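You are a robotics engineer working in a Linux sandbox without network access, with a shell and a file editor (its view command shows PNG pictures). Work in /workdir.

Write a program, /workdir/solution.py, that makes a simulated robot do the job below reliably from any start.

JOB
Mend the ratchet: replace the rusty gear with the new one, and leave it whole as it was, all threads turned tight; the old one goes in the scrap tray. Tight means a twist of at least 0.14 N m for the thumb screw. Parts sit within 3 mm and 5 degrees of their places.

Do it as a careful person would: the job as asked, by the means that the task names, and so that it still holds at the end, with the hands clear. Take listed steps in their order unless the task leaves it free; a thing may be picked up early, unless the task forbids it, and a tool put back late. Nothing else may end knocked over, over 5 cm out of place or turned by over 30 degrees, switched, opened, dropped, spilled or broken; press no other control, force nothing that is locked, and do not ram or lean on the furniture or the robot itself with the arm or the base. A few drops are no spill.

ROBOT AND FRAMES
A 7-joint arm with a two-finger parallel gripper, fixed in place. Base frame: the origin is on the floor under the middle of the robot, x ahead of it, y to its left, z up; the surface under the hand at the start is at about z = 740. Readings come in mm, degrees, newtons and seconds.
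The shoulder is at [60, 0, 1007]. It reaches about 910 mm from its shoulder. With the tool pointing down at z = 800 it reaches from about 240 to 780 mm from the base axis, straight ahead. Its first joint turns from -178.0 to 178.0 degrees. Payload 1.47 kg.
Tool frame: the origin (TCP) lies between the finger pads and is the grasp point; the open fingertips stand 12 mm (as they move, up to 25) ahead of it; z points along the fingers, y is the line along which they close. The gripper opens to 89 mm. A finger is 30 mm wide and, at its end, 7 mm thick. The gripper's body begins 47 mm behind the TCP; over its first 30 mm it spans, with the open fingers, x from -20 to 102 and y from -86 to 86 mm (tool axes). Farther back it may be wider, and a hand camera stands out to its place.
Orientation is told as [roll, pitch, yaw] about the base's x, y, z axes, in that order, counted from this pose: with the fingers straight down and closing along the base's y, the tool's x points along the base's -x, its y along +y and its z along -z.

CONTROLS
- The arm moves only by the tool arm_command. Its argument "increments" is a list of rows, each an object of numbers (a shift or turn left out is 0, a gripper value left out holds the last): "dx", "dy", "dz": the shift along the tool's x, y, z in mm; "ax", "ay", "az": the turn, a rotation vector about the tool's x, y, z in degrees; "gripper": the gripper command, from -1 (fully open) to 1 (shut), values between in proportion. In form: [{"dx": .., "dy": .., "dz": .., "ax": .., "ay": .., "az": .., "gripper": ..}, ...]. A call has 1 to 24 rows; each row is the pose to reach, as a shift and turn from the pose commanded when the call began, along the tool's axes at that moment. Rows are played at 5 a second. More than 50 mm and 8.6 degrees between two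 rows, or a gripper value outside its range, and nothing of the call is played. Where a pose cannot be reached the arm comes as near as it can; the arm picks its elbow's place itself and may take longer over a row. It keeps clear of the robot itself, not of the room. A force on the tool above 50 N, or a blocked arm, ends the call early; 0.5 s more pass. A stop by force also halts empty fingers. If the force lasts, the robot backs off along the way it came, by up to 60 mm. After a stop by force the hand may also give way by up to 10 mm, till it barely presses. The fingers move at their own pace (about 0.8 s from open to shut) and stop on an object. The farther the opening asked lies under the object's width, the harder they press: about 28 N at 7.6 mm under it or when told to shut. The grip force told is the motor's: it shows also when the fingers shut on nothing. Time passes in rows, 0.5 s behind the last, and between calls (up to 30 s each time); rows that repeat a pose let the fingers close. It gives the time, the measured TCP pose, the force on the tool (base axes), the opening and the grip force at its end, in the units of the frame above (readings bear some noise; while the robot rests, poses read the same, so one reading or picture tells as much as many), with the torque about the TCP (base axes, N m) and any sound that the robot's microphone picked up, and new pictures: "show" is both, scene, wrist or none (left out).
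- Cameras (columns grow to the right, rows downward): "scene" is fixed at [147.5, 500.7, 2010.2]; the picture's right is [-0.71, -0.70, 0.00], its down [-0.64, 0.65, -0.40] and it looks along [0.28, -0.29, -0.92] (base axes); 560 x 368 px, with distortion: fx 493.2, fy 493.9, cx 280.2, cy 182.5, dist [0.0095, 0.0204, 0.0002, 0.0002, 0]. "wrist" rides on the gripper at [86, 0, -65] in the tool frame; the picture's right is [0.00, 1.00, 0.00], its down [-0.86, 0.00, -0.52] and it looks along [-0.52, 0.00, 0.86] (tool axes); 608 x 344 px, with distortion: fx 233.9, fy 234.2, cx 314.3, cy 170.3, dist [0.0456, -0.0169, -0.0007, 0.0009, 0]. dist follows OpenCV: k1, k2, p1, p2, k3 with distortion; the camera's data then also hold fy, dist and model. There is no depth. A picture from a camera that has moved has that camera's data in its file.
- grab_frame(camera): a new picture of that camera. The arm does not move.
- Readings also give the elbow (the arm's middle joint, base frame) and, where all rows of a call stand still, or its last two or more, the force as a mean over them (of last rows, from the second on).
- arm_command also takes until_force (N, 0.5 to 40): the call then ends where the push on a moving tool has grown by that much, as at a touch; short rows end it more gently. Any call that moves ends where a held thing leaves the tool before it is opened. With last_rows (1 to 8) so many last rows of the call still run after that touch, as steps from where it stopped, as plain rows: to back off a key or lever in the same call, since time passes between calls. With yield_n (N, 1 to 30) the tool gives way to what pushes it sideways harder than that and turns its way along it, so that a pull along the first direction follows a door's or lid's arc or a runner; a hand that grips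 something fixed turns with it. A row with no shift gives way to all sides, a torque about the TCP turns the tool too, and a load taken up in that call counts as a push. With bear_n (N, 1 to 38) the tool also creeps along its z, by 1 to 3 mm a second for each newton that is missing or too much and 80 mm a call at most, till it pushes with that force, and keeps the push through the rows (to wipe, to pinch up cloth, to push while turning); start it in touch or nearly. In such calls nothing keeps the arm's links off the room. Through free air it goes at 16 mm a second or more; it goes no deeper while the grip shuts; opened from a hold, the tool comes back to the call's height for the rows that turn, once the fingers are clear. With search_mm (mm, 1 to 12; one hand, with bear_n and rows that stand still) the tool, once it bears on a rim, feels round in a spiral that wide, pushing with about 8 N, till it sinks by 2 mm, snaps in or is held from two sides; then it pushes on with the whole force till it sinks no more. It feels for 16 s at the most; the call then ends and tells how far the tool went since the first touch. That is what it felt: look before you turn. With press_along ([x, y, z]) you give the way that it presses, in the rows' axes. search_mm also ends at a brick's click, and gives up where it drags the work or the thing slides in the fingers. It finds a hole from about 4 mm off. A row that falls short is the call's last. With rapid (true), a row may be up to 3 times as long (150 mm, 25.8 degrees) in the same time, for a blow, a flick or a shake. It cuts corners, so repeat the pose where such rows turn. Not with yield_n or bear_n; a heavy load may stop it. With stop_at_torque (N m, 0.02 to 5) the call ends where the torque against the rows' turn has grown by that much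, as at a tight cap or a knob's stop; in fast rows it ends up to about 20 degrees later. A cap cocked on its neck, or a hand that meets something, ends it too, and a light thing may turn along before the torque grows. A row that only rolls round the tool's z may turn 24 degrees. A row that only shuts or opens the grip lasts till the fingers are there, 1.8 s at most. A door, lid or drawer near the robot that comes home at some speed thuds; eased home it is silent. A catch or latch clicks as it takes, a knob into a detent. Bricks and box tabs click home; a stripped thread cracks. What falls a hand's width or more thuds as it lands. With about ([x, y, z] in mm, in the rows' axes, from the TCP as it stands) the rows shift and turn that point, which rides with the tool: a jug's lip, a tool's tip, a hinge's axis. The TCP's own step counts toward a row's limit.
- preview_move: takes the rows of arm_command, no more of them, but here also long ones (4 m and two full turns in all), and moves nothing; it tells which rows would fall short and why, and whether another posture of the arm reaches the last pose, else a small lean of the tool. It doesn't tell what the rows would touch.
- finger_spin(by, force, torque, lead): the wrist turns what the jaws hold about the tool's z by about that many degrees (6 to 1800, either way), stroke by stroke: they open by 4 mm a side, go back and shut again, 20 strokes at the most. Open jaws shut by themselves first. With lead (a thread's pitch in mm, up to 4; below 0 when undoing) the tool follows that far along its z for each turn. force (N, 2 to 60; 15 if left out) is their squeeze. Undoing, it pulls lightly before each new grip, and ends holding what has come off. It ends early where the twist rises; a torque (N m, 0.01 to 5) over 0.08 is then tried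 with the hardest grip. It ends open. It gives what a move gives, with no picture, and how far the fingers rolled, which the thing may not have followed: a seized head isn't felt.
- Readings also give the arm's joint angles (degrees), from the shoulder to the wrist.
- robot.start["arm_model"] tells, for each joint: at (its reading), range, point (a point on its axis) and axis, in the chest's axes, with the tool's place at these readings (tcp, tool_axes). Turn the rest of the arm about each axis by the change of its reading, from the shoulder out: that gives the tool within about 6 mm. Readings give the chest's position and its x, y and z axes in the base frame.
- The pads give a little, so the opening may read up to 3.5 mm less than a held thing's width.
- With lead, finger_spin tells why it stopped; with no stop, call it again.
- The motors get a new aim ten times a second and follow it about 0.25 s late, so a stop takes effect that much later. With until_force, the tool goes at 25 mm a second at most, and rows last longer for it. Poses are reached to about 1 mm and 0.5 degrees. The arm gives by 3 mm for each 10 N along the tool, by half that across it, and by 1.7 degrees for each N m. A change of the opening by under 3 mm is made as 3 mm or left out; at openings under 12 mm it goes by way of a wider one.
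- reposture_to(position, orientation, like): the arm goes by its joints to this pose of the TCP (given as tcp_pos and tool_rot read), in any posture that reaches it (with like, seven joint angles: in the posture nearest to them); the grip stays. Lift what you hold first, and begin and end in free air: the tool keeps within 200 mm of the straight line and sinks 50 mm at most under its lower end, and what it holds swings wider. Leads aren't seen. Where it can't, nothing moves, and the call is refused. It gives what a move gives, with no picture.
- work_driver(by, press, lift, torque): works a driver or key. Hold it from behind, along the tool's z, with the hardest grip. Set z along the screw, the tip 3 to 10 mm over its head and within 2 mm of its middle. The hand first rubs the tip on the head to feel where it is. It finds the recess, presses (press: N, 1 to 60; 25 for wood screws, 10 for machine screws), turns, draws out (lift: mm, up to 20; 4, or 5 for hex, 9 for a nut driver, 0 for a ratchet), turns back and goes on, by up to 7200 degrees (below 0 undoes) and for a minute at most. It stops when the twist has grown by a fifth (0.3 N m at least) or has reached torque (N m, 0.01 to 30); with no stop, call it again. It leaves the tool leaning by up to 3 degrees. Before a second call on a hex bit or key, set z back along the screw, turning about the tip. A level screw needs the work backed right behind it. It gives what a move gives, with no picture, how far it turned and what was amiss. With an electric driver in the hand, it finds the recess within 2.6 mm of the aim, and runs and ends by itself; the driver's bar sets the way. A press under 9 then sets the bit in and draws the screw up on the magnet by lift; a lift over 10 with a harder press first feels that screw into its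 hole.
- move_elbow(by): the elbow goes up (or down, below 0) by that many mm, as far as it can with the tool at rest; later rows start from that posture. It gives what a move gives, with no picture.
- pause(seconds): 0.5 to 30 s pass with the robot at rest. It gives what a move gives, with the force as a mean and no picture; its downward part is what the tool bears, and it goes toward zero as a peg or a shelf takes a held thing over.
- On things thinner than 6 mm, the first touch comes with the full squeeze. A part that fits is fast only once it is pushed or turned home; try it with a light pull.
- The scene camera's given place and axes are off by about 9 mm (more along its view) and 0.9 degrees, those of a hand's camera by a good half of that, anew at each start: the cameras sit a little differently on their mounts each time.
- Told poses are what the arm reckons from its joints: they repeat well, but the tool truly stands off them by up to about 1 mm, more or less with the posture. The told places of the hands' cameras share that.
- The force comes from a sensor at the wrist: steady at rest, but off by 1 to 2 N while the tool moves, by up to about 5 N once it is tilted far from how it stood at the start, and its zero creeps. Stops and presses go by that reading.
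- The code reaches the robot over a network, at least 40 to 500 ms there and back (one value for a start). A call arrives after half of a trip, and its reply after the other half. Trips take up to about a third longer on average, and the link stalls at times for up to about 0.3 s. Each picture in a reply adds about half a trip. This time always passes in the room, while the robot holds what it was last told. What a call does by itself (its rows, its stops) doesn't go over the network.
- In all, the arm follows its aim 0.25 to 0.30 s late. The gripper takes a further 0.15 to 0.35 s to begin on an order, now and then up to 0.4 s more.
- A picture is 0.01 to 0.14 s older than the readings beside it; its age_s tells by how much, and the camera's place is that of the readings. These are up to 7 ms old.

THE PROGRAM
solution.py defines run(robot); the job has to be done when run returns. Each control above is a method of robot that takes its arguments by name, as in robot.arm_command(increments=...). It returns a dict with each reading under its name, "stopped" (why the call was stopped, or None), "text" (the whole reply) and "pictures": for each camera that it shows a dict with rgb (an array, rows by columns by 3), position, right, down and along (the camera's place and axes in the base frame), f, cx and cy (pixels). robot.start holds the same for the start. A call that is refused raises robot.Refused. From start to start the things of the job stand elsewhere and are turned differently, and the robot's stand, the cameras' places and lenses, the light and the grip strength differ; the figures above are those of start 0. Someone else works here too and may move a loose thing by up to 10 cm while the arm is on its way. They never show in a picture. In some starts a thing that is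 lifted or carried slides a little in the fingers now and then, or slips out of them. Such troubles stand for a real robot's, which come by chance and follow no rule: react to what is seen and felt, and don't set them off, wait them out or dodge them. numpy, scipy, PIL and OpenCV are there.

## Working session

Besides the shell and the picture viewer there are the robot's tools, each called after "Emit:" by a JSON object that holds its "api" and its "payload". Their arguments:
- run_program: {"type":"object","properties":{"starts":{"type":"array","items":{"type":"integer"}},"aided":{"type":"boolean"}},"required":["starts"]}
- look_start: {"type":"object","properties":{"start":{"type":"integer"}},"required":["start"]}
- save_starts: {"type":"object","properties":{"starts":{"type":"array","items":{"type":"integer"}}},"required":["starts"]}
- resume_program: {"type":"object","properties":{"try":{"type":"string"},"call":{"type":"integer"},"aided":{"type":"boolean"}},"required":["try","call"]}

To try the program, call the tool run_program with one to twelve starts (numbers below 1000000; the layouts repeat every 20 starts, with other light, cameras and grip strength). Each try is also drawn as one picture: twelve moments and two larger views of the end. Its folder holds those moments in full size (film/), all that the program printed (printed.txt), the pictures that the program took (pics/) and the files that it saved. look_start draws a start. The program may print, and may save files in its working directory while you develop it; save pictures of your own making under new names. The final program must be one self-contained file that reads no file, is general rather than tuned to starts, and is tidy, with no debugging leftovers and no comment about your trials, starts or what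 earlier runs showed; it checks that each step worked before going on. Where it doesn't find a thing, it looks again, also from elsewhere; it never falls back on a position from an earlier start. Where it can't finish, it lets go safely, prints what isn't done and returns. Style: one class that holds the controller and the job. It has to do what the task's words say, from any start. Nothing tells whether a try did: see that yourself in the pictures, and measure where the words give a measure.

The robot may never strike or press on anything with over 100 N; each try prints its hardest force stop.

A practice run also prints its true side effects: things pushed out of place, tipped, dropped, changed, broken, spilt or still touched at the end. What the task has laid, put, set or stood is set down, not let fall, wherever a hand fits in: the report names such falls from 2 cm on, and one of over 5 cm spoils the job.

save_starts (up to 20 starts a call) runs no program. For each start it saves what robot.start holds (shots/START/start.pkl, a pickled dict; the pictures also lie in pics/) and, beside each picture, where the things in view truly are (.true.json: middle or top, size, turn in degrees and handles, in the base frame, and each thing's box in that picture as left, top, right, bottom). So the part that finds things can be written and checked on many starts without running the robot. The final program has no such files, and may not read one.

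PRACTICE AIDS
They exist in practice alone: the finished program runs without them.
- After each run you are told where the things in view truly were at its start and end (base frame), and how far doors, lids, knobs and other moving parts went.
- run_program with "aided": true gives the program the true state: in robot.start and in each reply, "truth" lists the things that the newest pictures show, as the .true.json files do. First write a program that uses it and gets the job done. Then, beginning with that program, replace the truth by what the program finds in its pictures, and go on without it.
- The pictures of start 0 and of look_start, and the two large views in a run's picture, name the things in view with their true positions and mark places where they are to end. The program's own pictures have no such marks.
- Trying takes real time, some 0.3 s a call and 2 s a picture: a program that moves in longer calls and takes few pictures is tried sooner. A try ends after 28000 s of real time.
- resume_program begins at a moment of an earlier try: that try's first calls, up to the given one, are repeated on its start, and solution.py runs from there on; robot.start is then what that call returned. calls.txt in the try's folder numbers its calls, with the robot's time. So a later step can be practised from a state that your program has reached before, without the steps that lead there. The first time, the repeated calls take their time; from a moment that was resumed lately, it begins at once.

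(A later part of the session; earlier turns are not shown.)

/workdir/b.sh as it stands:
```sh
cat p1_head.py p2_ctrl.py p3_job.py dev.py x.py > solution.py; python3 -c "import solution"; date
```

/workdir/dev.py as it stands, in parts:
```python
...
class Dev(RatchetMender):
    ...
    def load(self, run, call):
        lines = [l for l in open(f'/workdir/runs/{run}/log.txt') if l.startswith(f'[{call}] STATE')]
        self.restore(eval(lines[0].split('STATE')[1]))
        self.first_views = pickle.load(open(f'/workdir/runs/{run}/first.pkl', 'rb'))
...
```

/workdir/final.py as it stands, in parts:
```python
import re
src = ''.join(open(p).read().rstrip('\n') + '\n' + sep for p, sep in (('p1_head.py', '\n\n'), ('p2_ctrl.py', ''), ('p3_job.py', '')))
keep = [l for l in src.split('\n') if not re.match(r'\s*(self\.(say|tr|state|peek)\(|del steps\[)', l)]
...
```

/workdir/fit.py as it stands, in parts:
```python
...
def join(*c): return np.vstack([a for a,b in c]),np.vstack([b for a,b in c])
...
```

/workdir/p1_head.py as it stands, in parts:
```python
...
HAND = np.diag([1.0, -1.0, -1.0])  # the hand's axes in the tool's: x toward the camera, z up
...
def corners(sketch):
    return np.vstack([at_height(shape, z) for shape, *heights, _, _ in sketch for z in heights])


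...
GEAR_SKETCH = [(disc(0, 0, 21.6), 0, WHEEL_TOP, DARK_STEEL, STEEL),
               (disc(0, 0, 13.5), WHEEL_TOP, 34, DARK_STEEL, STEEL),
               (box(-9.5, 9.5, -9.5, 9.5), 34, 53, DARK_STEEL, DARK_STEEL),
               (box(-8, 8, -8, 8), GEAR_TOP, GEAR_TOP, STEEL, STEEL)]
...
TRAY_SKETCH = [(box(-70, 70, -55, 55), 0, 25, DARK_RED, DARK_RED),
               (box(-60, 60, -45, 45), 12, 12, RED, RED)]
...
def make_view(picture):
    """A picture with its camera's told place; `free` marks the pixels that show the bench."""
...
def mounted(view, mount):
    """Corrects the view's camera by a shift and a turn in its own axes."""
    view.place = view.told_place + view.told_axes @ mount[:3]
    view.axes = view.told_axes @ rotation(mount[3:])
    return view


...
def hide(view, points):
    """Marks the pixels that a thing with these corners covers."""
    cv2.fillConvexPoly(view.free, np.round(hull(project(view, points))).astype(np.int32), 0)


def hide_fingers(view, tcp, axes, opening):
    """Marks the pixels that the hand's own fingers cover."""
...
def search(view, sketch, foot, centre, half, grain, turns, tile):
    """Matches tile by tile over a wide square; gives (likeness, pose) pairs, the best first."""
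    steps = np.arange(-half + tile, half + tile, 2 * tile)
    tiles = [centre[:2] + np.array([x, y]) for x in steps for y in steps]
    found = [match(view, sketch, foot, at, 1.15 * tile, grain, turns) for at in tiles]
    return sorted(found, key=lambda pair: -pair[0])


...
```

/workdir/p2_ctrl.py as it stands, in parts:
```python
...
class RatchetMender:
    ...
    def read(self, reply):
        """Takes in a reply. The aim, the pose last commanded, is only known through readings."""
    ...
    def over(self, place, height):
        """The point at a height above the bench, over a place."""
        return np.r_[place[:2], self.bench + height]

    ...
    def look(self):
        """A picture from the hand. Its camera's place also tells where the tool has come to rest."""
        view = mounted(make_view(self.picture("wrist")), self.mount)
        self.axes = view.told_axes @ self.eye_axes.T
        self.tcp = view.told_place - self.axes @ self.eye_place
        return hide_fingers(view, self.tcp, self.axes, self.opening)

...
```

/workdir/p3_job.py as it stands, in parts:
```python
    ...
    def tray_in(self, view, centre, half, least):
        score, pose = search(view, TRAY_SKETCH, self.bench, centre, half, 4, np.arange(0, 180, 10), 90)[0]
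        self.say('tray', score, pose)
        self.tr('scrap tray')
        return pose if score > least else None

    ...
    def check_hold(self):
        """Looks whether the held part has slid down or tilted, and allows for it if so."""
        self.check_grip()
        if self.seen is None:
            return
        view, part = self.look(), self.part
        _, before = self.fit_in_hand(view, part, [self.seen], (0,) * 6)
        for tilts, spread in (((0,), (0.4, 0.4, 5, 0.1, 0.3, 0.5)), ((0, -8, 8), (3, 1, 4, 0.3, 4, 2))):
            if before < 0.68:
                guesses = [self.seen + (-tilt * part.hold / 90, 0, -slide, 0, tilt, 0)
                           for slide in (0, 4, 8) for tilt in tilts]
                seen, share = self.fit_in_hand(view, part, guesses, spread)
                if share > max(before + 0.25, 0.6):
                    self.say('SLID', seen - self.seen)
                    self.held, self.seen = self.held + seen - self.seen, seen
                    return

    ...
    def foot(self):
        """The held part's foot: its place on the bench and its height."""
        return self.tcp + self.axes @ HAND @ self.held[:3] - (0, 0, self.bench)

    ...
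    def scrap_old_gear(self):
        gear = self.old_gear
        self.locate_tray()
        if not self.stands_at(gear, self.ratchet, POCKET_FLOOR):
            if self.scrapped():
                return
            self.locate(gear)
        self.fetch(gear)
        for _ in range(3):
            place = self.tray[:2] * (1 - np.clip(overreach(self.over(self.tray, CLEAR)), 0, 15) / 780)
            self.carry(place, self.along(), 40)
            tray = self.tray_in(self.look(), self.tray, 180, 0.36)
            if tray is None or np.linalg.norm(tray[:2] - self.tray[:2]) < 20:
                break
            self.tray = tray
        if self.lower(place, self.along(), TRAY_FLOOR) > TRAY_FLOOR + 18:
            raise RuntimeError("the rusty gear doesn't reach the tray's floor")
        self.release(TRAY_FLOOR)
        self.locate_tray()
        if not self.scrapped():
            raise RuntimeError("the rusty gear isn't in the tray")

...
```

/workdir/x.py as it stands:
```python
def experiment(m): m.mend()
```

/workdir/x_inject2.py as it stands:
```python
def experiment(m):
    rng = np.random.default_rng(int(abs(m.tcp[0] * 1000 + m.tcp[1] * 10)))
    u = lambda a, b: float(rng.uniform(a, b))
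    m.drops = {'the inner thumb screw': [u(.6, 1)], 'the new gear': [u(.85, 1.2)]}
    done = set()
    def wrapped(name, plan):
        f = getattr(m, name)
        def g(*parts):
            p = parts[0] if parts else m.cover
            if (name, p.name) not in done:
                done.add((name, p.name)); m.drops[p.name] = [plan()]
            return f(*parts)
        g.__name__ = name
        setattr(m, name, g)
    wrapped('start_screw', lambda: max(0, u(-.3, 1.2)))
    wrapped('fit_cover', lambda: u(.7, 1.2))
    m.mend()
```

Emit:
{"api": "run_program", "payload": {"starts": [100,101,102,103,104,105,106,107,108,109,110,111]}}

```text
start 100: the program ran to its end; ended at 1108 s after 314 calls; force stops 0; side effects: none; picture: runs/029_start100/film.png
truly, at the start (base frame, mm): new gear middle [524.0, 116.0, 767.0], turned 5.0 degrees; cover plate middle [630.0, 183.0, 785.0], turned -90.0 degrees; thumb screw middle [630.0, 232.0, 791.0], turned -90.0 degrees; thumb screw middle [630.0, 138.0, 791.0], turned -90.0 degrees; rusty gear middle [630.0, 190.0, 786.0], turned -90.0 degrees; scrap tray top [462.0, 342.0, 744.0], turned 152.0 degrees; scrap tray middle [462.0, 342.0, 752.0], turned 152.0 degrees
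truly, at the end (base frame, mm): new gear middle [631.0, 190.0, 786.0], turned 0.0 degrees; cover plate middle [630.0, 182.0, 785.0], turned -90.0 degrees; thumb screw middle [630.0, 232.0, 791.0], turned -169.0 degrees; thumb screw middle [630.0, 138.0, 791.0], turned -133.0 degrees; rusty gear middle [462.0, 339.0, 771.0], turned -90.0 degrees; scrap tray top [462.0, 342.0, 744.0], turned 152.0 degrees; ratchet body middle [630.0, 17.0, 765.0], turned -90.0 degrees; ratchet leaflet middle [826.0, 39.0, 873.0], turned -92.0 degrees; scrap tray middle [462.0, 342.0, 752.0], turned 152.0 degrees
The ratchet is mended.

start 101: the program ran to its end; ended at 1215 s after 327 calls; force stops 0; side effects: none; picture: runs/029_start101/film.png
truly, at the start (base frame, mm): new gear middle [484.0, 71.0, 767.0], turned 70.0 degrees; cover plate middle [680.0, -67.0, 785.0], turned -90.0 degrees; thumb screw middle [680.0, -18.0, 791.0], turned -90.0 degrees; thumb screw middle [680.0, -112.0, 791.0], turned -90.0 degrees; rusty gear middle [680.0, -60.0, 786.0], turned -90.0 degrees; scrap tray top [730.0, 140.0, 744.0], turned -90.0 degrees
truly, at the end (base frame, mm): new gear middle [681.0, -60.0, 786.0], turned 90.0 degrees; cover plate middle [681.0, -67.0, 785.0], turned -90.0 degrees; thumb screw middle [680.0, -17.0, 791.0], turned 169.0 degrees; thumb screw middle [680.0, -111.0, 791.0], turned 157.0 degrees; rusty gear middle [731.0, 139.0, 771.0], turned -90.0 degrees; scrap tray top [730.0, 140.0, 744.0], turned -90.0 degrees; ratchet body middle [680.0, -233.0, 765.0], turned -90.0 degrees; ratchet leaflet middle [872.0, -170.0, 873.0], turned -91.0 degrees; scrap tray middle [730.0, 140.0, 752.0], turned -90.0 degrees
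The ratchet is mended.

start 102: the program ran to its end; ended at 1184 s after 340 calls; force stops 0; side effects: none; picture: runs/029_start102/film.png
truly, at the start (base frame, mm): new gear middle [469.0, 134.0, 767.0], turned -24.0 degrees; cover plate middle [680.0, 33.0, 785.0], turned -90.0 degrees; thumb screw middle [680.0, 82.0, 791.0], turned -90.0 degrees; thumb screw middle [680.0, -12.0, 791.0], turned -90.0 degrees; rusty gear middle [680.0, 40.0, 786.0], turned -90.0 degrees; scrap tray top [692.0, 228.0, 744.0], turned -64.0 degrees; ratchet body middle [680.0, -133.0, 765.0], turned -90.0 degrees
truly, at the end (base frame, mm): new gear middle [680.0, 40.0, 786.0], turned 0.0 degrees; cover plate middle [680.0, 32.0, 785.0], turned -90.0 degrees; thumb screw middle [680.0, 82.0, 791.0], turned -177.0 degrees; thumb screw middle [680.0, -12.0, 791.0], turned 180.0 degrees; rusty gear middle [694.0, 204.0, 771.0], turned -90.0 degrees; scrap tray top [692.0, 228.0, 744.0], turned -64.0 degrees; ratchet body middle [680.0, -133.0, 765.0], turned -90.0 degrees; ratchet leaflet middle [884.0, -133.0, 873.0], turned -86.0 degrees; scrap tray middle [692.0, 228.0, 752.0], turned -64.0 degrees
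The ratchet is mended.

start 103: the program ran to its end; ended at 1295 s after 320 calls; force stops 0; side effects: none; picture: runs/029_start103/film.png
truly, at the start (base frame, mm): new gear middle [505.0, 154.0, 767.0], turned 48.0 degrees; cover plate middle [630.0, 82.0, 785.0], turned -90.0 degrees; thumb screw middle [630.0, 132.0, 791.0], turned -90.0 degrees; thumb screw middle [630.0, 38.0, 791.0], turned -90.0 degrees; rusty gear middle [630.0, 90.0, 786.0], turned -90.0 degrees; scrap tray top [680.0, 290.0, 744.0], turned -90.0 degrees; ratchet body middle [630.0, -83.0, 765.0], turned -90.0 degrees
truly, at the end (base frame, mm): new gear middle [630.0, 90.0, 786.0], turned 90.0 degrees; cover plate middle [629.0, 82.0, 785.0], turned -90.0 degrees; thumb screw middle [629.0, 132.0, 791.0], turned -169.0 degrees; thumb screw middle [629.0, 38.0, 791.0], turned -179.0 degrees; rusty gear middle [680.0, 289.0, 771.0], turned -90.0 degrees; scrap tray top [680.0, 290.0, 744.0], turned -90.0 degrees; ratchet body middle [630.0, -84.0, 765.0], turned -90.0 degrees; ratchet leaflet middle [875.0, -40.0, 873.0], turned -88.0 degrees; scrap tray middle [680.0, 290.0, 752.0], turned -90.0 degrees
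The ratchet is mended.

start 104: the program ran to its end; ended at 1040 s after 322 calls; force stops 0; side effects: none; picture: runs/029_start104/film.png
truly, at the start (base frame, mm): new gear middle [718.0, 36.0, 767.0], turned -22.0 degrees; cover plate middle [630.0, 83.0, 785.0], turned -90.0 degrees; thumb screw middle [630.0, 132.0, 791.0], turned -90.0 degrees; thumb screw middle [630.0, 38.0, 791.0], turned -90.0 degrees; rusty gear middle [630.0, 90.0, 786.0], turned -90.0 degrees; scrap tray top [680.0, 290.0, 744.0], turned -90.0 degrees; ratchet body middle [630.0, -83.0, 765.0], turned -90.0 degrees
truly, at the end (base frame, mm): new gear middle [630.0, 89.0, 786.0], turned 1.0 degrees; cover plate middle [630.0, 82.0, 785.0], turned -90.0 degrees; thumb screw middle [629.0, 132.0, 791.0], turned -167.0 degrees; thumb screw middle [629.0, 38.0, 791.0], turned -174.0 degrees; rusty gear middle [676.0, 288.0, 771.0], turned -89.0 degrees; scrap tray top [680.0, 290.0, 744.0], turned -90.0 degrees; ratchet body middle [630.0, -83.0, 765.0], turned -90.0 degrees; ratchet leaflet middle [869.0, -31.0, 873.0], turned -90.0 degrees; scrap tray middle [680.0, 290.0, 752.0], turned -90.0 degrees
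The ratchet is mended.

start 105: the program ran to its end; ended at 1213 s after 347 calls; force stops 0; side effects: none; picture: runs/029_start105/film.png
truly, at the start (base frame, mm): new gear middle [616.0, 75.0, 767.0], turned 131.0 degrees; cover plate middle [730.0, -68.0, 785.0], turned -90.0 degrees; thumb screw middle [730.0, -18.0, 791.0], turned -90.0 degrees; thumb screw middle [730.0, -112.0, 791.0], turned -90.0 degrees; rusty gear middle [730.0, -60.0, 786.0], turned -90.0 degrees; scrap tray top [780.0, 140.0, 744.0], turned -90.0 degrees
truly, at the end (base frame, mm): new gear middle [730.0, -61.0, 786.0], turned 90.0 degrees; cover plate middle [730.0, -68.0, 785.0], turned -90.0 degrees; thumb screw middle [730.0, -18.0, 791.0], turned 166.0 degrees; thumb screw middle [730.0, -112.0, 791.0], turned 158.0 degrees; rusty gear middle [767.0, 116.0, 771.0], turned -90.0 degrees; scrap tray top [780.0, 140.0, 744.0], turned -90.0 degrees; ratchet body middle [730.0, -234.0, 765.0], turned -90.0 degrees; ratchet leaflet middle [952.0, -210.0, 873.0], turned -87.0 degrees; scrap tray middle [780.0, 140.0, 752.0], turned -90.0 degrees
Trouble: the cover isn't in the fingers.
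The ratchet is mended.

start 106: the program ran to its end; ended at 1161 s after 316 calls; force stops 0; side effects: none; picture: runs/029_start106/film.png
truly, at the start (base frame, mm): new gear middle [519.0, 190.0, 767.0], turned 131.0 degrees; cover plate middle [630.0, 32.0, 785.0], turned -90.0 degrees; thumb screw middle [630.0, 82.0, 791.0], turned -90.0 degrees; thumb screw middle [630.0, -12.0, 791.0], turned -90.0 degrees; rusty gear middle [630.0, 40.0, 786.0], turned -90.0 degrees; scrap tray top [680.0, 240.0, 744.0], turned -90.0 degrees; scrap tray middle [680.0, 240.0, 752.0], turned -90.0 degrees; yellow t-shirt middle [673.0, 479.0, 772.0], its own corners (two of the hem, then the upper outer ends) [[594.0, 475.0, 741.0], [666.0, 483.0, 741.0], [722.0, 381.0, 741.0], [618.0, 556.0, 741.0]], the middle of its top edge [757.0, 457.0, 745.0], 20% lying open
truly, at the end (base frame, mm): new gear middle [630.0, 40.0, 786.0], turned 90.0 degrees; cover plate middle [630.0, 33.0, 785.0], turned -90.0 degrees; thumb screw middle [630.0, 82.0, 791.0], turned 179.0 degrees; thumb screw middle [630.0, -12.0, 791.0], turned -175.0 degrees; rusty gear middle [680.0, 238.0, 771.0], turned -90.0 degrees; scrap tray top [680.0, 240.0, 744.0], turned -90.0 degrees; ratchet body middle [630.0, -134.0, 765.0], turned -90.0 degrees; ratchet leaflet middle [876.0, -54.0, 873.0], turned -91.0 degrees; scrap tray middle [680.0, 240.0, 752.0], turned -90.0 degrees
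The ratchet is mended.

start 107: the program ran to its end; ended at 1098 s after 327 calls; force stops 0; side effects: none; picture: runs/029_start107/film.png
truly, at the start (base frame, mm): new gear middle [503.0, 244.0, 767.0], turned -126.0 degrees; cover plate middle [630.0, 83.0, 785.0], turned -90.0 degrees; thumb screw middle [630.0, 132.0, 791.0], turned -90.0 degrees; thumb screw middle [630.0, 38.0, 791.0], turned -90.0 degrees; rusty gear middle [630.0, 90.0, 786.0], turned -90.0 degrees; scrap tray top [680.0, 290.0, 744.0], turned -90.0 degrees; ratchet body middle [630.0, -83.0, 765.0], turned -90.0 degrees
truly, at the end (base frame, mm): new gear middle [630.0, 90.0, 786.0], turned -90.0 degrees; cover plate middle [630.0, 83.0, 785.0], turned -90.0 degrees; thumb screw middle [629.0, 132.0, 791.0], turned -165.0 degrees; thumb screw middle [629.0, 38.0, 791.0], turned -172.0 degrees; rusty gear middle [680.0, 288.0, 771.0], turned -90.0 degrees; scrap tray top [680.0, 290.0, 744.0], turned -90.0 degrees; ratchet body middle [630.0, -83.0, 765.0], turned -90.0 degrees; ratchet leaflet middle [866.0, -51.0, 873.0], turned -88.0 degrees; scrap tray middle [680.0, 290.0, 752.0], turned -90.0 degrees
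The ratchet is mended.

start 108: the program ran to its end; ended at 1051 s after 313 calls; force stops 0; side effects: none; picture: runs/029_start108/film.png
truly, at the start (base frame, mm): new gear middle [617.0, 196.0, 767.0], turned -112.0 degrees; cover plate middle [680.0, 33.0, 785.0], turned -90.0 degrees; thumb screw middle [680.0, 82.0, 791.0], turned -90.0 degrees; thumb screw middle [680.0, -12.0, 791.0], turned -90.0 degrees; rusty gear middle [680.0, 40.0, 786.0], turned -90.0 degrees; scrap tray top [730.0, 240.0, 744.0], turned -90.0 degrees
truly, at the end (base frame, mm): new gear middle [680.0, 40.0, 786.0], turned -90.0 degrees; cover plate middle [680.0, 33.0, 785.0], turned -90.0 degrees; thumb screw middle [680.0, 82.0, 791.0], turned 175.0 degrees; thumb screw middle [680.0, -12.0, 791.0], turned 173.0 degrees; rusty gear middle [727.0, 238.0, 771.0], turned -90.0 degrees; scrap tray top [730.0, 240.0, 744.0], turned -90.0 degrees; ratchet body middle [680.0, -133.0, 765.0], turned -90.0 degrees; ratchet leaflet middle [910.0, 76.0, 873.0], turned -87.0 degrees; scrap tray middle [730.0, 240.0, 752.0], turned -90.0 degrees
The ratchet is mended.

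start 109: the program ran to its end; ended at 1020 s after 306 calls; force stops 0; side effects: none; picture: runs/029_start109/film.png
truly, at the start (base frame, mm): new gear middle [507.0, 171.0, 767.0], turned 15.0 degrees; cover plate middle [630.0, 83.0, 785.0], turned -90.0 degrees; thumb screw middle [630.0, 132.0, 791.0], turned -90.0 degrees; thumb screw middle [630.0, 38.0, 791.0], turned -90.0 degrees; rusty gear middle [630.0, 90.0, 786.0], turned -90.0 degrees; scrap tray top [626.0, 225.0, 744.0], turned 5.0 degrees; ratchet body middle [630.0, -83.0, 765.0], turned -90.0 degrees; scrap tray middle [626.0, 225.0, 752.0], turned 5.0 degrees
truly, at the end (base frame, mm): new gear middle [630.0, 90.0, 786.0], turned 1.0 degrees; cover plate middle [630.0, 82.0, 785.0], turned -90.0 degrees; thumb screw middle [630.0, 132.0, 791.0], turned -166.0 degrees; thumb screw middle [630.0, 38.0, 791.0], turned -174.0 degrees; rusty gear middle [626.0, 226.0, 771.0], turned -90.0 degrees; scrap tray top [626.0, 225.0, 744.0], turned 5.0 degrees; ratchet body middle [630.0, -83.0, 765.0], turned -90.0 degrees; ratchet leaflet middle [860.0, 29.0, 873.0], turned -94.0 degrees; scrap tray middle [626.0, 225.0, 752.0], turned 5.0 degrees
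The ratchet is mended.

start 110: the program ran to its end; ended at 1125 s after 312 calls; force stops 0; side effects: none; picture: runs/029_start110/film.png
truly, at the start (base frame, mm): new gear middle [467.0, 33.0, 767.0], turned -47.0 degrees; cover plate middle [630.0, -67.0, 785.0], turned -90.0 degrees; thumb screw middle [630.0, -18.0, 791.0], turned -90.0 degrees; thumb screw middle [630.0, -112.0, 791.0], turned -90.0 degrees; rusty gear middle [630.0, -60.0, 786.0], turned -90.0 degrees; scrap tray top [591.0, 90.0, 744.0], turned -6.0 degrees
truly, at the end (base frame, mm): new gear middle [630.0, -61.0, 786.0], turned -90.0 degrees; cover plate middle [630.0, -68.0, 785.0], turned -90.0 degrees; thumb screw middle [629.0, -18.0, 791.0], turned -175.0 degrees; thumb screw middle [630.0, -112.0, 791.0], turned 168.0 degrees; rusty gear middle [588.0, 90.0, 771.0], turned -90.0 degrees; scrap tray top [591.0, 90.0, 744.0], turned -6.0 degrees; ratchet body middle [630.0, -234.0, 765.0], turned -90.0 degrees; ratchet leaflet middle [840.0, -80.0, 873.0], turned -97.0 degrees; scrap tray middle [591.0, 90.0, 752.0], turned -6.0 degrees
The ratchet is mended.

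start 111: the program ran to its end; ended at 1091 s after 298 calls; force stops 0; side effects: none; picture: runs/029_start111/film.png
truly, at the start (base frame, mm): new gear middle [497.0, 44.0, 767.0], turned -33.0 degrees; cover plate middle [630.0, -17.0, 785.0], turned -90.0 degrees; thumb screw middle [630.0, 32.0, 791.0], turned -90.0 degrees; thumb screw middle [630.0, -62.0, 791.0], turned -90.0 degrees; rusty gear middle [630.0, -10.0, 786.0], turned -90.0 degrees; scrap tray top [680.0, 190.0, 744.0], turned -90.0 degrees; ratchet body middle [630.0, -183.0, 765.0], turned -90.0 degrees
truly, at the end (base frame, mm): new gear middle [630.0, -10.0, 786.0], turned 0.0 degrees; cover plate middle [630.0, -17.0, 785.0], turned -90.0 degrees; thumb screw middle [630.0, 32.0, 791.0], turned -178.0 degrees; thumb screw middle [630.0, -62.0, 791.0], turned 174.0 degrees; rusty gear middle [680.0, 189.0, 771.0], turned -90.0 degrees; scrap tray top [680.0, 190.0, 744.0], turned -90.0 degrees; ratchet body middle [630.0, -183.0, 765.0], turned -90.0 degrees; ratchet leaflet middle [854.0, -151.0, 873.0], turned -94.0 degrees; scrap tray middle [680.0, 190.0, 752.0], turned -90.0 degrees
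The ratchet is mended.
```

View /workdir/runs/029_start105/film.png

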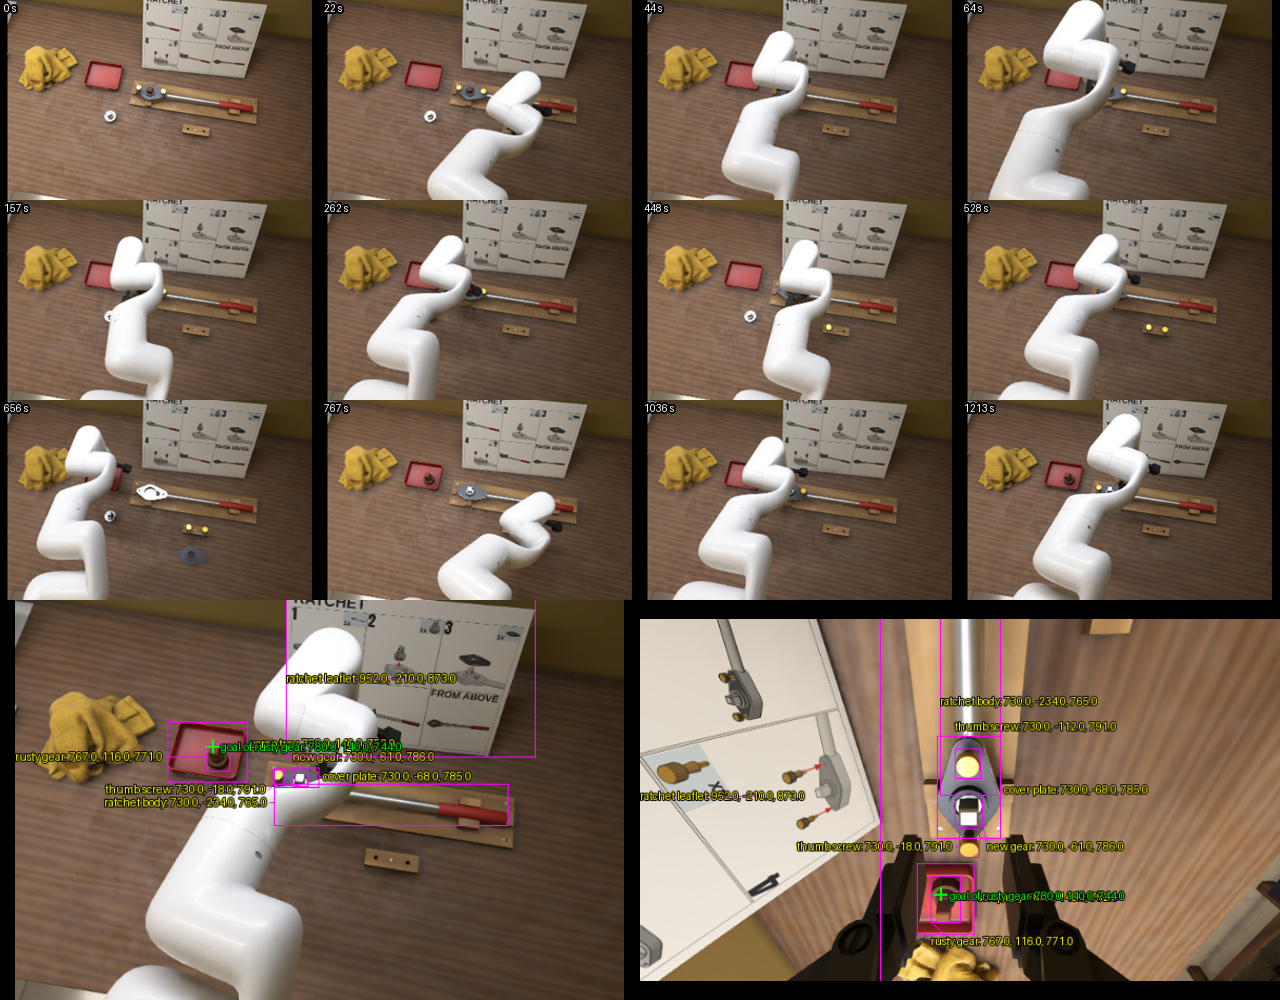

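```bash
cd /workdir && ls runs/029_start105 runs/029_start105/film; ls runs/029_start105/pics | wc -l; grep -c . runs/029_start105/calls.txt; grep -n -i "spin" runs/029_start105/calls.txt | tail -12 | cut -c1-260
```

```text
runs/029_start105:
calls.txt
film
film.png
pics
printed.txt
solution.py

runs/029_start105/film:
00_0s.png
01_22s.png
02_44s.png
03_64s.png
04_157s.png
05_262s.png
06_448s.png
07_528s.png
08_656s.png
09_767s.png
10_1036s.png
11_1213s.png
152
347
48:48 157.1 s finger_spin
50:50 230.7 s finger_spin
86:86 369.5 s finger_spin
91:91 448.0 s finger_spin
280:280 834.3 s finger_spin
300:300 911.2 s finger_spin
308:308 983.2 s finger_spin
313:313 1034.5 s finger_spin
317:317 1051.0 s finger_spin
330:330 1130.8 s finger_spin
332:332 1178.6 s finger_spin
337:337 1196.1 s finger_spin
```

```bash
cd /workdir && ls runs/029_start102/pics | head -4; python3 - <<'E'
import json,glob,numpy as np
for r,c in (('102',(692,228)),('105',(780,140))):
    for f in sorted(glob.glob(f'runs/029_start{r}/pics/*wrist.json')):
        d=json.load(open(f)); p=np.array(d['position'])
        if np.hypot(p[0]-c[0],p[1]+86-c[1])<70: print(f,p.round())
print(d.keys())
E
grep -h "\] tray " runs/026_*/log.txt | awk '{print $3}' | tr '\n' ' '
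```

```text
000_scene.json
000_scene.png
000_wrist.json
000_wrist.png
runs/029_start102/pics/093_wrist.json [736. 149. 902.]
runs/029_start102/pics/200_wrist.json [692. 138. 946.]
runs/029_start102/pics/202_wrist.json [692. 138. 905.]
runs/029_start102/pics/203_wrist.json [692. 138. 906.]
runs/029_start102/pics/207_wrist.json [695. 117. 946.]
runs/029_start102/pics/209_wrist.json [694. 117. 906.]
runs/029_start102/pics/210_wrist.json [694. 117. 906.]
runs/029_start102/pics/219_wrist.json [695. 132. 920.]
runs/029_start105/pics/084_wrist.json [786.  48. 900.]
runs/029_start105/pics/178_wrist.json [731.  48. 935.]
runs/029_start105/pics/213_wrist.json [756.  48. 946.]
runs/029_start105/pics/215_wrist.json [759.  49. 906.]
runs/029_start105/pics/216_wrist.json [759.  49. 906.]
runs/029_start105/pics/220_wrist.json [760.  29. 945.]
runs/029_start105/pics/222_wrist.json [762.  30. 905.]
runs/029_start105/pics/223_wrist.json [762.  30. 906.]
runs/029_start105/pics/232_wrist.json [748.  41. 920.]
dict_keys(['position', 'right', 'down', 'along', 'f', 'cx', 'cy', 'fy', 'dist', 'model', 'age_s'])
0.81 0.81 0.47 0.63 0.76 0.74 0.41 0.61 0.77 0.78 0.43 0.61 0.8 0.8 0.44 0.62 0.8 0.8 0.47 0.62 0.82 0.82 0.46 0.63 0.82 0.82 0.49 0.64 0.67 0.68 0.43 0.55 0.76 0.77 0.46 0.61 0.77 0.73 0.45 0.62 0.81 0.81 0.39 0.62 0.72 0.73 0.39 0.58 
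```

```bash
cd /workdir && python3 - <<'E'
import cv2,numpy as np
ims=[cv2.imread(f'runs/029_start{r}/pics/{n}_wrist.png') for r,n in (('102','200'),('102','203'),('105','213'),('105','216'))]
cv2.imwrite('v/m.png',np.vstack([np.hstack(ims[:2]),np.hstack(ims[2:])]))
E
```

```text
(no output)
```

View /workdir/v/m.png

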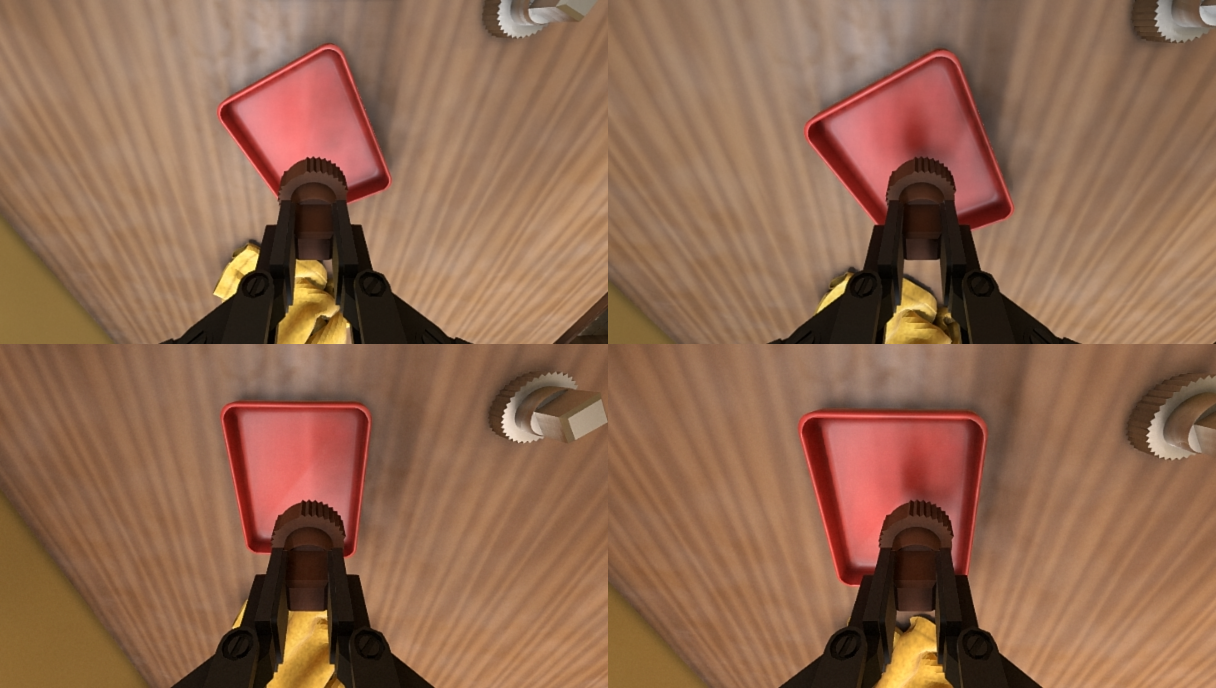

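```bash
cd /workdir && cat > h4.py <<'E'
from p1_head import *
import pickle,glob
np.set_printoptions(precision=2,suppress=True,linewidth=200)
for r in sorted(glob.glob('runs/026_*')+glob.glob('runs/028_*')):
    S=pickle.load(open(r+'/shots.pkl','rb'))
    ks=[i for i,s in enumerate(S) if s['name'].split()[1]=='scrap_old_gear']
    if not ks: continue
    k=ks[0]; T=[t for t in S[k]['truth'] if t['name']=='scrap tray'][0]['centre'][:2]
    out=[]
    for s in (S[k-2],S[k]):
        for mask in (0,1):
            v=hide_fingers(mounted(make_view(s),s['mount']),s['tcp'],s['axes'],s['w'])
            if mask: hide(v,s['tcp']+(corners(GEAR_SKETCH)*(1.15,1.15,1.2)+s['held'][:3]-(0,0,11))@(s['axes']@HAND).T)
            sc,p=search(v,TRAY_SKETCH,s['bench'],np.array(T,float)+(30,-20),180,4,np.arange(0,180,10),90)[0]
            out.append(f"{sc:.2f} {np.linalg.norm(p[:2]-T):4.0f}")
    print(r[5:],' | '.join(out))
E
python3 h4.py
```

```text
(no output)
```

```bash
cd /workdir && python3 - <<'E'
import pickle
S=pickle.load(open('runs/026_start63/shots.pkl','rb'))
print([s['name'] for s in S][38:62])
E
```

```text
['169 look look_at', '173 look reach_for', '175 look fetch', '179 look check_hold', '181 look check_hold', '187 look look_at', '189 look look_at', '191 look look_at', '198 look reach_for', '200 look fetch', '204 look check_hold', '206 look check_hold', '216 look look_at', '218 look look_at', '223 look reach_for', '225 look fetch', '229 look check_hold', '231 look check_hold', '240 look look_at', '244 look reach_for', '246 look fetch', '250 look check_hold', '252 look check_hold', '264 look reach_for']
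```

```bash
cd /workdir && sed -i "s/split()\[1\]=='scrap_old_gear'/split()[2]=='scrap_old_gear'/" h4.py && python3 h4.py
```

```text
Traceback (most recent call last):
  File "/workdir/h4.py", line 6, in <module>
    ks=[i for i,s in enumerate(S) if s['name'].split()[2]=='scrap_old_gear']
                                     ~~~~~~~~~~~~~~~~~^^^
IndexError: list index out of range
```

```bash
cd /workdir && sed -i "s/split()\[2\]=='scrap_old_gear'/split()[-1]=='scrap_old_gear'/" h4.py && python3 h4.py
```

```text
Traceback (most recent call last):
  File "/workdir/h4.py", line 8, in <module>
    k=ks[0]; T=[t for t in S[k]['truth'] if t['name']=='scrap tray'][0]['centre'][:2]
               ~~~~~~~~~~~~~~~~~~~~~~~~~~~~~~~~~~~~~~~~~~~~~~~~~~~~~~~~^^^^^^^^^^
KeyError: 'centre'
```

```bash
cd /workdir && sed -i "s/if t\['name'\]=='scrap tray'\]/if t['name']=='scrap tray' and 'centre' in t]/" h4.py && python3 h4.py
```

```text
026_start61 0.56   14 | 0.60   10 | 0.46   10 | 0.52   10
026_start62 0.53   22 | 0.57    2 | 0.43   22 | 0.50    7
026_start63 0.50   10 | 0.58    7 | 0.40   14 | 0.49    7
026_start64 0.53    7 | 0.57    7 | 0.43    7 | 0.52    7
026_start66 0.55   10 | 0.58    7 | 0.44   10 | 0.51   10
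026_start67 0.55   13 | 0.60    7 | 0.45   10 | 0.54   10
026_start68 0.57   10 | 0.62    7 | 0.47   10 | 0.55   10
026_start69 0.53    6 | 0.55    2 | 0.41    2 | 0.47    6
026_start70 0.57    2 | 0.59    2 | 0.44    6 | 0.52    6
026_start71 0.52   14 | 0.57   10 | 0.45    7 | 0.52    7
026_start72 0.52   13 | 0.57    7 | 0.39   18 | 0.49    7
026_start73 0.48   14 | 0.52    4 | 0.40    2 | 0.47    2
028_start76 0.59    6 | 0.60    2 | 0.46    6 | 0.53    2
028_start79 0.55    5 | 0.60    5 | 0.43    5 | 0.51    5
028_start80 0.55    7 | 0.58    2 | 0.47    7 | 0.53    2
028_start81 0.57   14 | 0.60   10 | 0.46   14 | 0.53   14
028_start82 0.55   19 | 0.56    3 | 0.42   23 | 0.48    3
028_start85 0.53   12 | 0.55    7 | 0.45   22 | 0.49   17
028_start94 0.56   10 | 0.61    7 | 0.46   10 | 0.54   10
028_start99 0.49    5 | 0.56    5 | 0.39    5 | 0.48    5
```

```bash
cd /workdir && python3 - <<'E'
def sub(path, old, new):
    s = open(path).read()
    assert s.count(old) == 1, (path, old, s.count(old))
    open(path, 'w').write(s.replace(old, new))
P3='p3_job.py'
sub(P3, '''            tray = self.tray_in(self.look(), self.tray, 180, 0.36)
''', '''            view = self.look()
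            hide(view, self.over(self.foot, self.foot[2] - 10) + 1.2 * corners(gear.sketch))
            tray = self.tray_in(view, self.tray, 180, 0.4)
''')
sub(P3, '''        if self.seen is None:
            return
        view, part''', '''        if self.seen is None or self.part.held_edges is None:
            return
        view, part''')
E
python3 - <<'E'
import pickle,glob,numpy as np
for r in sorted(glob.glob('/workdir/runs/02[2-8]_*')):
    try: S=pickle.load(open(r+'/shots.pkl','rb'))
    except Exception: continue
    last={}; out=[]
    for s in S:
        for t in s.get('truth') or []:
            if 'centre' not in t or t['name']=='thumb screw': continue
            c=np.array(t['centre']); n=t['name']
            if n in last and np.linalg.norm(c-last[n][0])>8 and abs(c[2]-last[n][0][2])<2 and not(last[n][1]) and (n not in('cover plate','new gear','rusty gear') or c[2]<770 and n!='rusty gear'):
                out.append((n,s['name'].split()[0],last[n][0][:2].tolist(),c[:2].tolist()))
            last[n]=(c,False)
    if out: print(r[14:],out[:4])
E
```

```text
023_start22 [('new gear', '199', [469.0, 134.0], [417.0, 170.0])]
023_start23 [('scrap tray', '159', [680.0, 290.0], [682.0, 310.0])]
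023_start29 [('new gear', '183', [507.0, 171.0], [500.0, 237.0])]
023_start32 [('scrap tray', '176', [680.0, 190.0], [681.0, 199.0])]
025_start0 [('new gear', '405', [523.0, 116.0], [528.0, 129.0])]
025_start19 [('new gear', '530', [426.0, -313.0], [451.0, -400.0])]
025_start5 [('new gear', '623', [616.0, 75.0], [621.0, 42.0])]
027_start74 [('new gear', '281', [546.0, -70.0], [595.0, -99.0]), ('cover plate', '384', [471.0, -308.0], [590.0, -194.0])]
027_start78 [('cover plate', '397', [421.0, -108.0], [543.0, 17.0])]
027_start80 [('new gear', '504', [544.0, 51.0], [422.0, -148.0])]
028_start81 [('new gear', '600', [466.0, -401.0], [394.0, -392.0]), ('cover plate', '857', [471.0, -257.0], [592.0, -132.0])]
028_start82 [('cover plate', '497', [470.0, -157.0], [587.0, -44.0])]
028_start85 [('cover plate', '360', [522.0, -258.0], [559.0, -327.0])]
```

```bash
cd /workdir && cp x_inject2.py x.py && sh b.sh
```

```text
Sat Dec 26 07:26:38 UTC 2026
```

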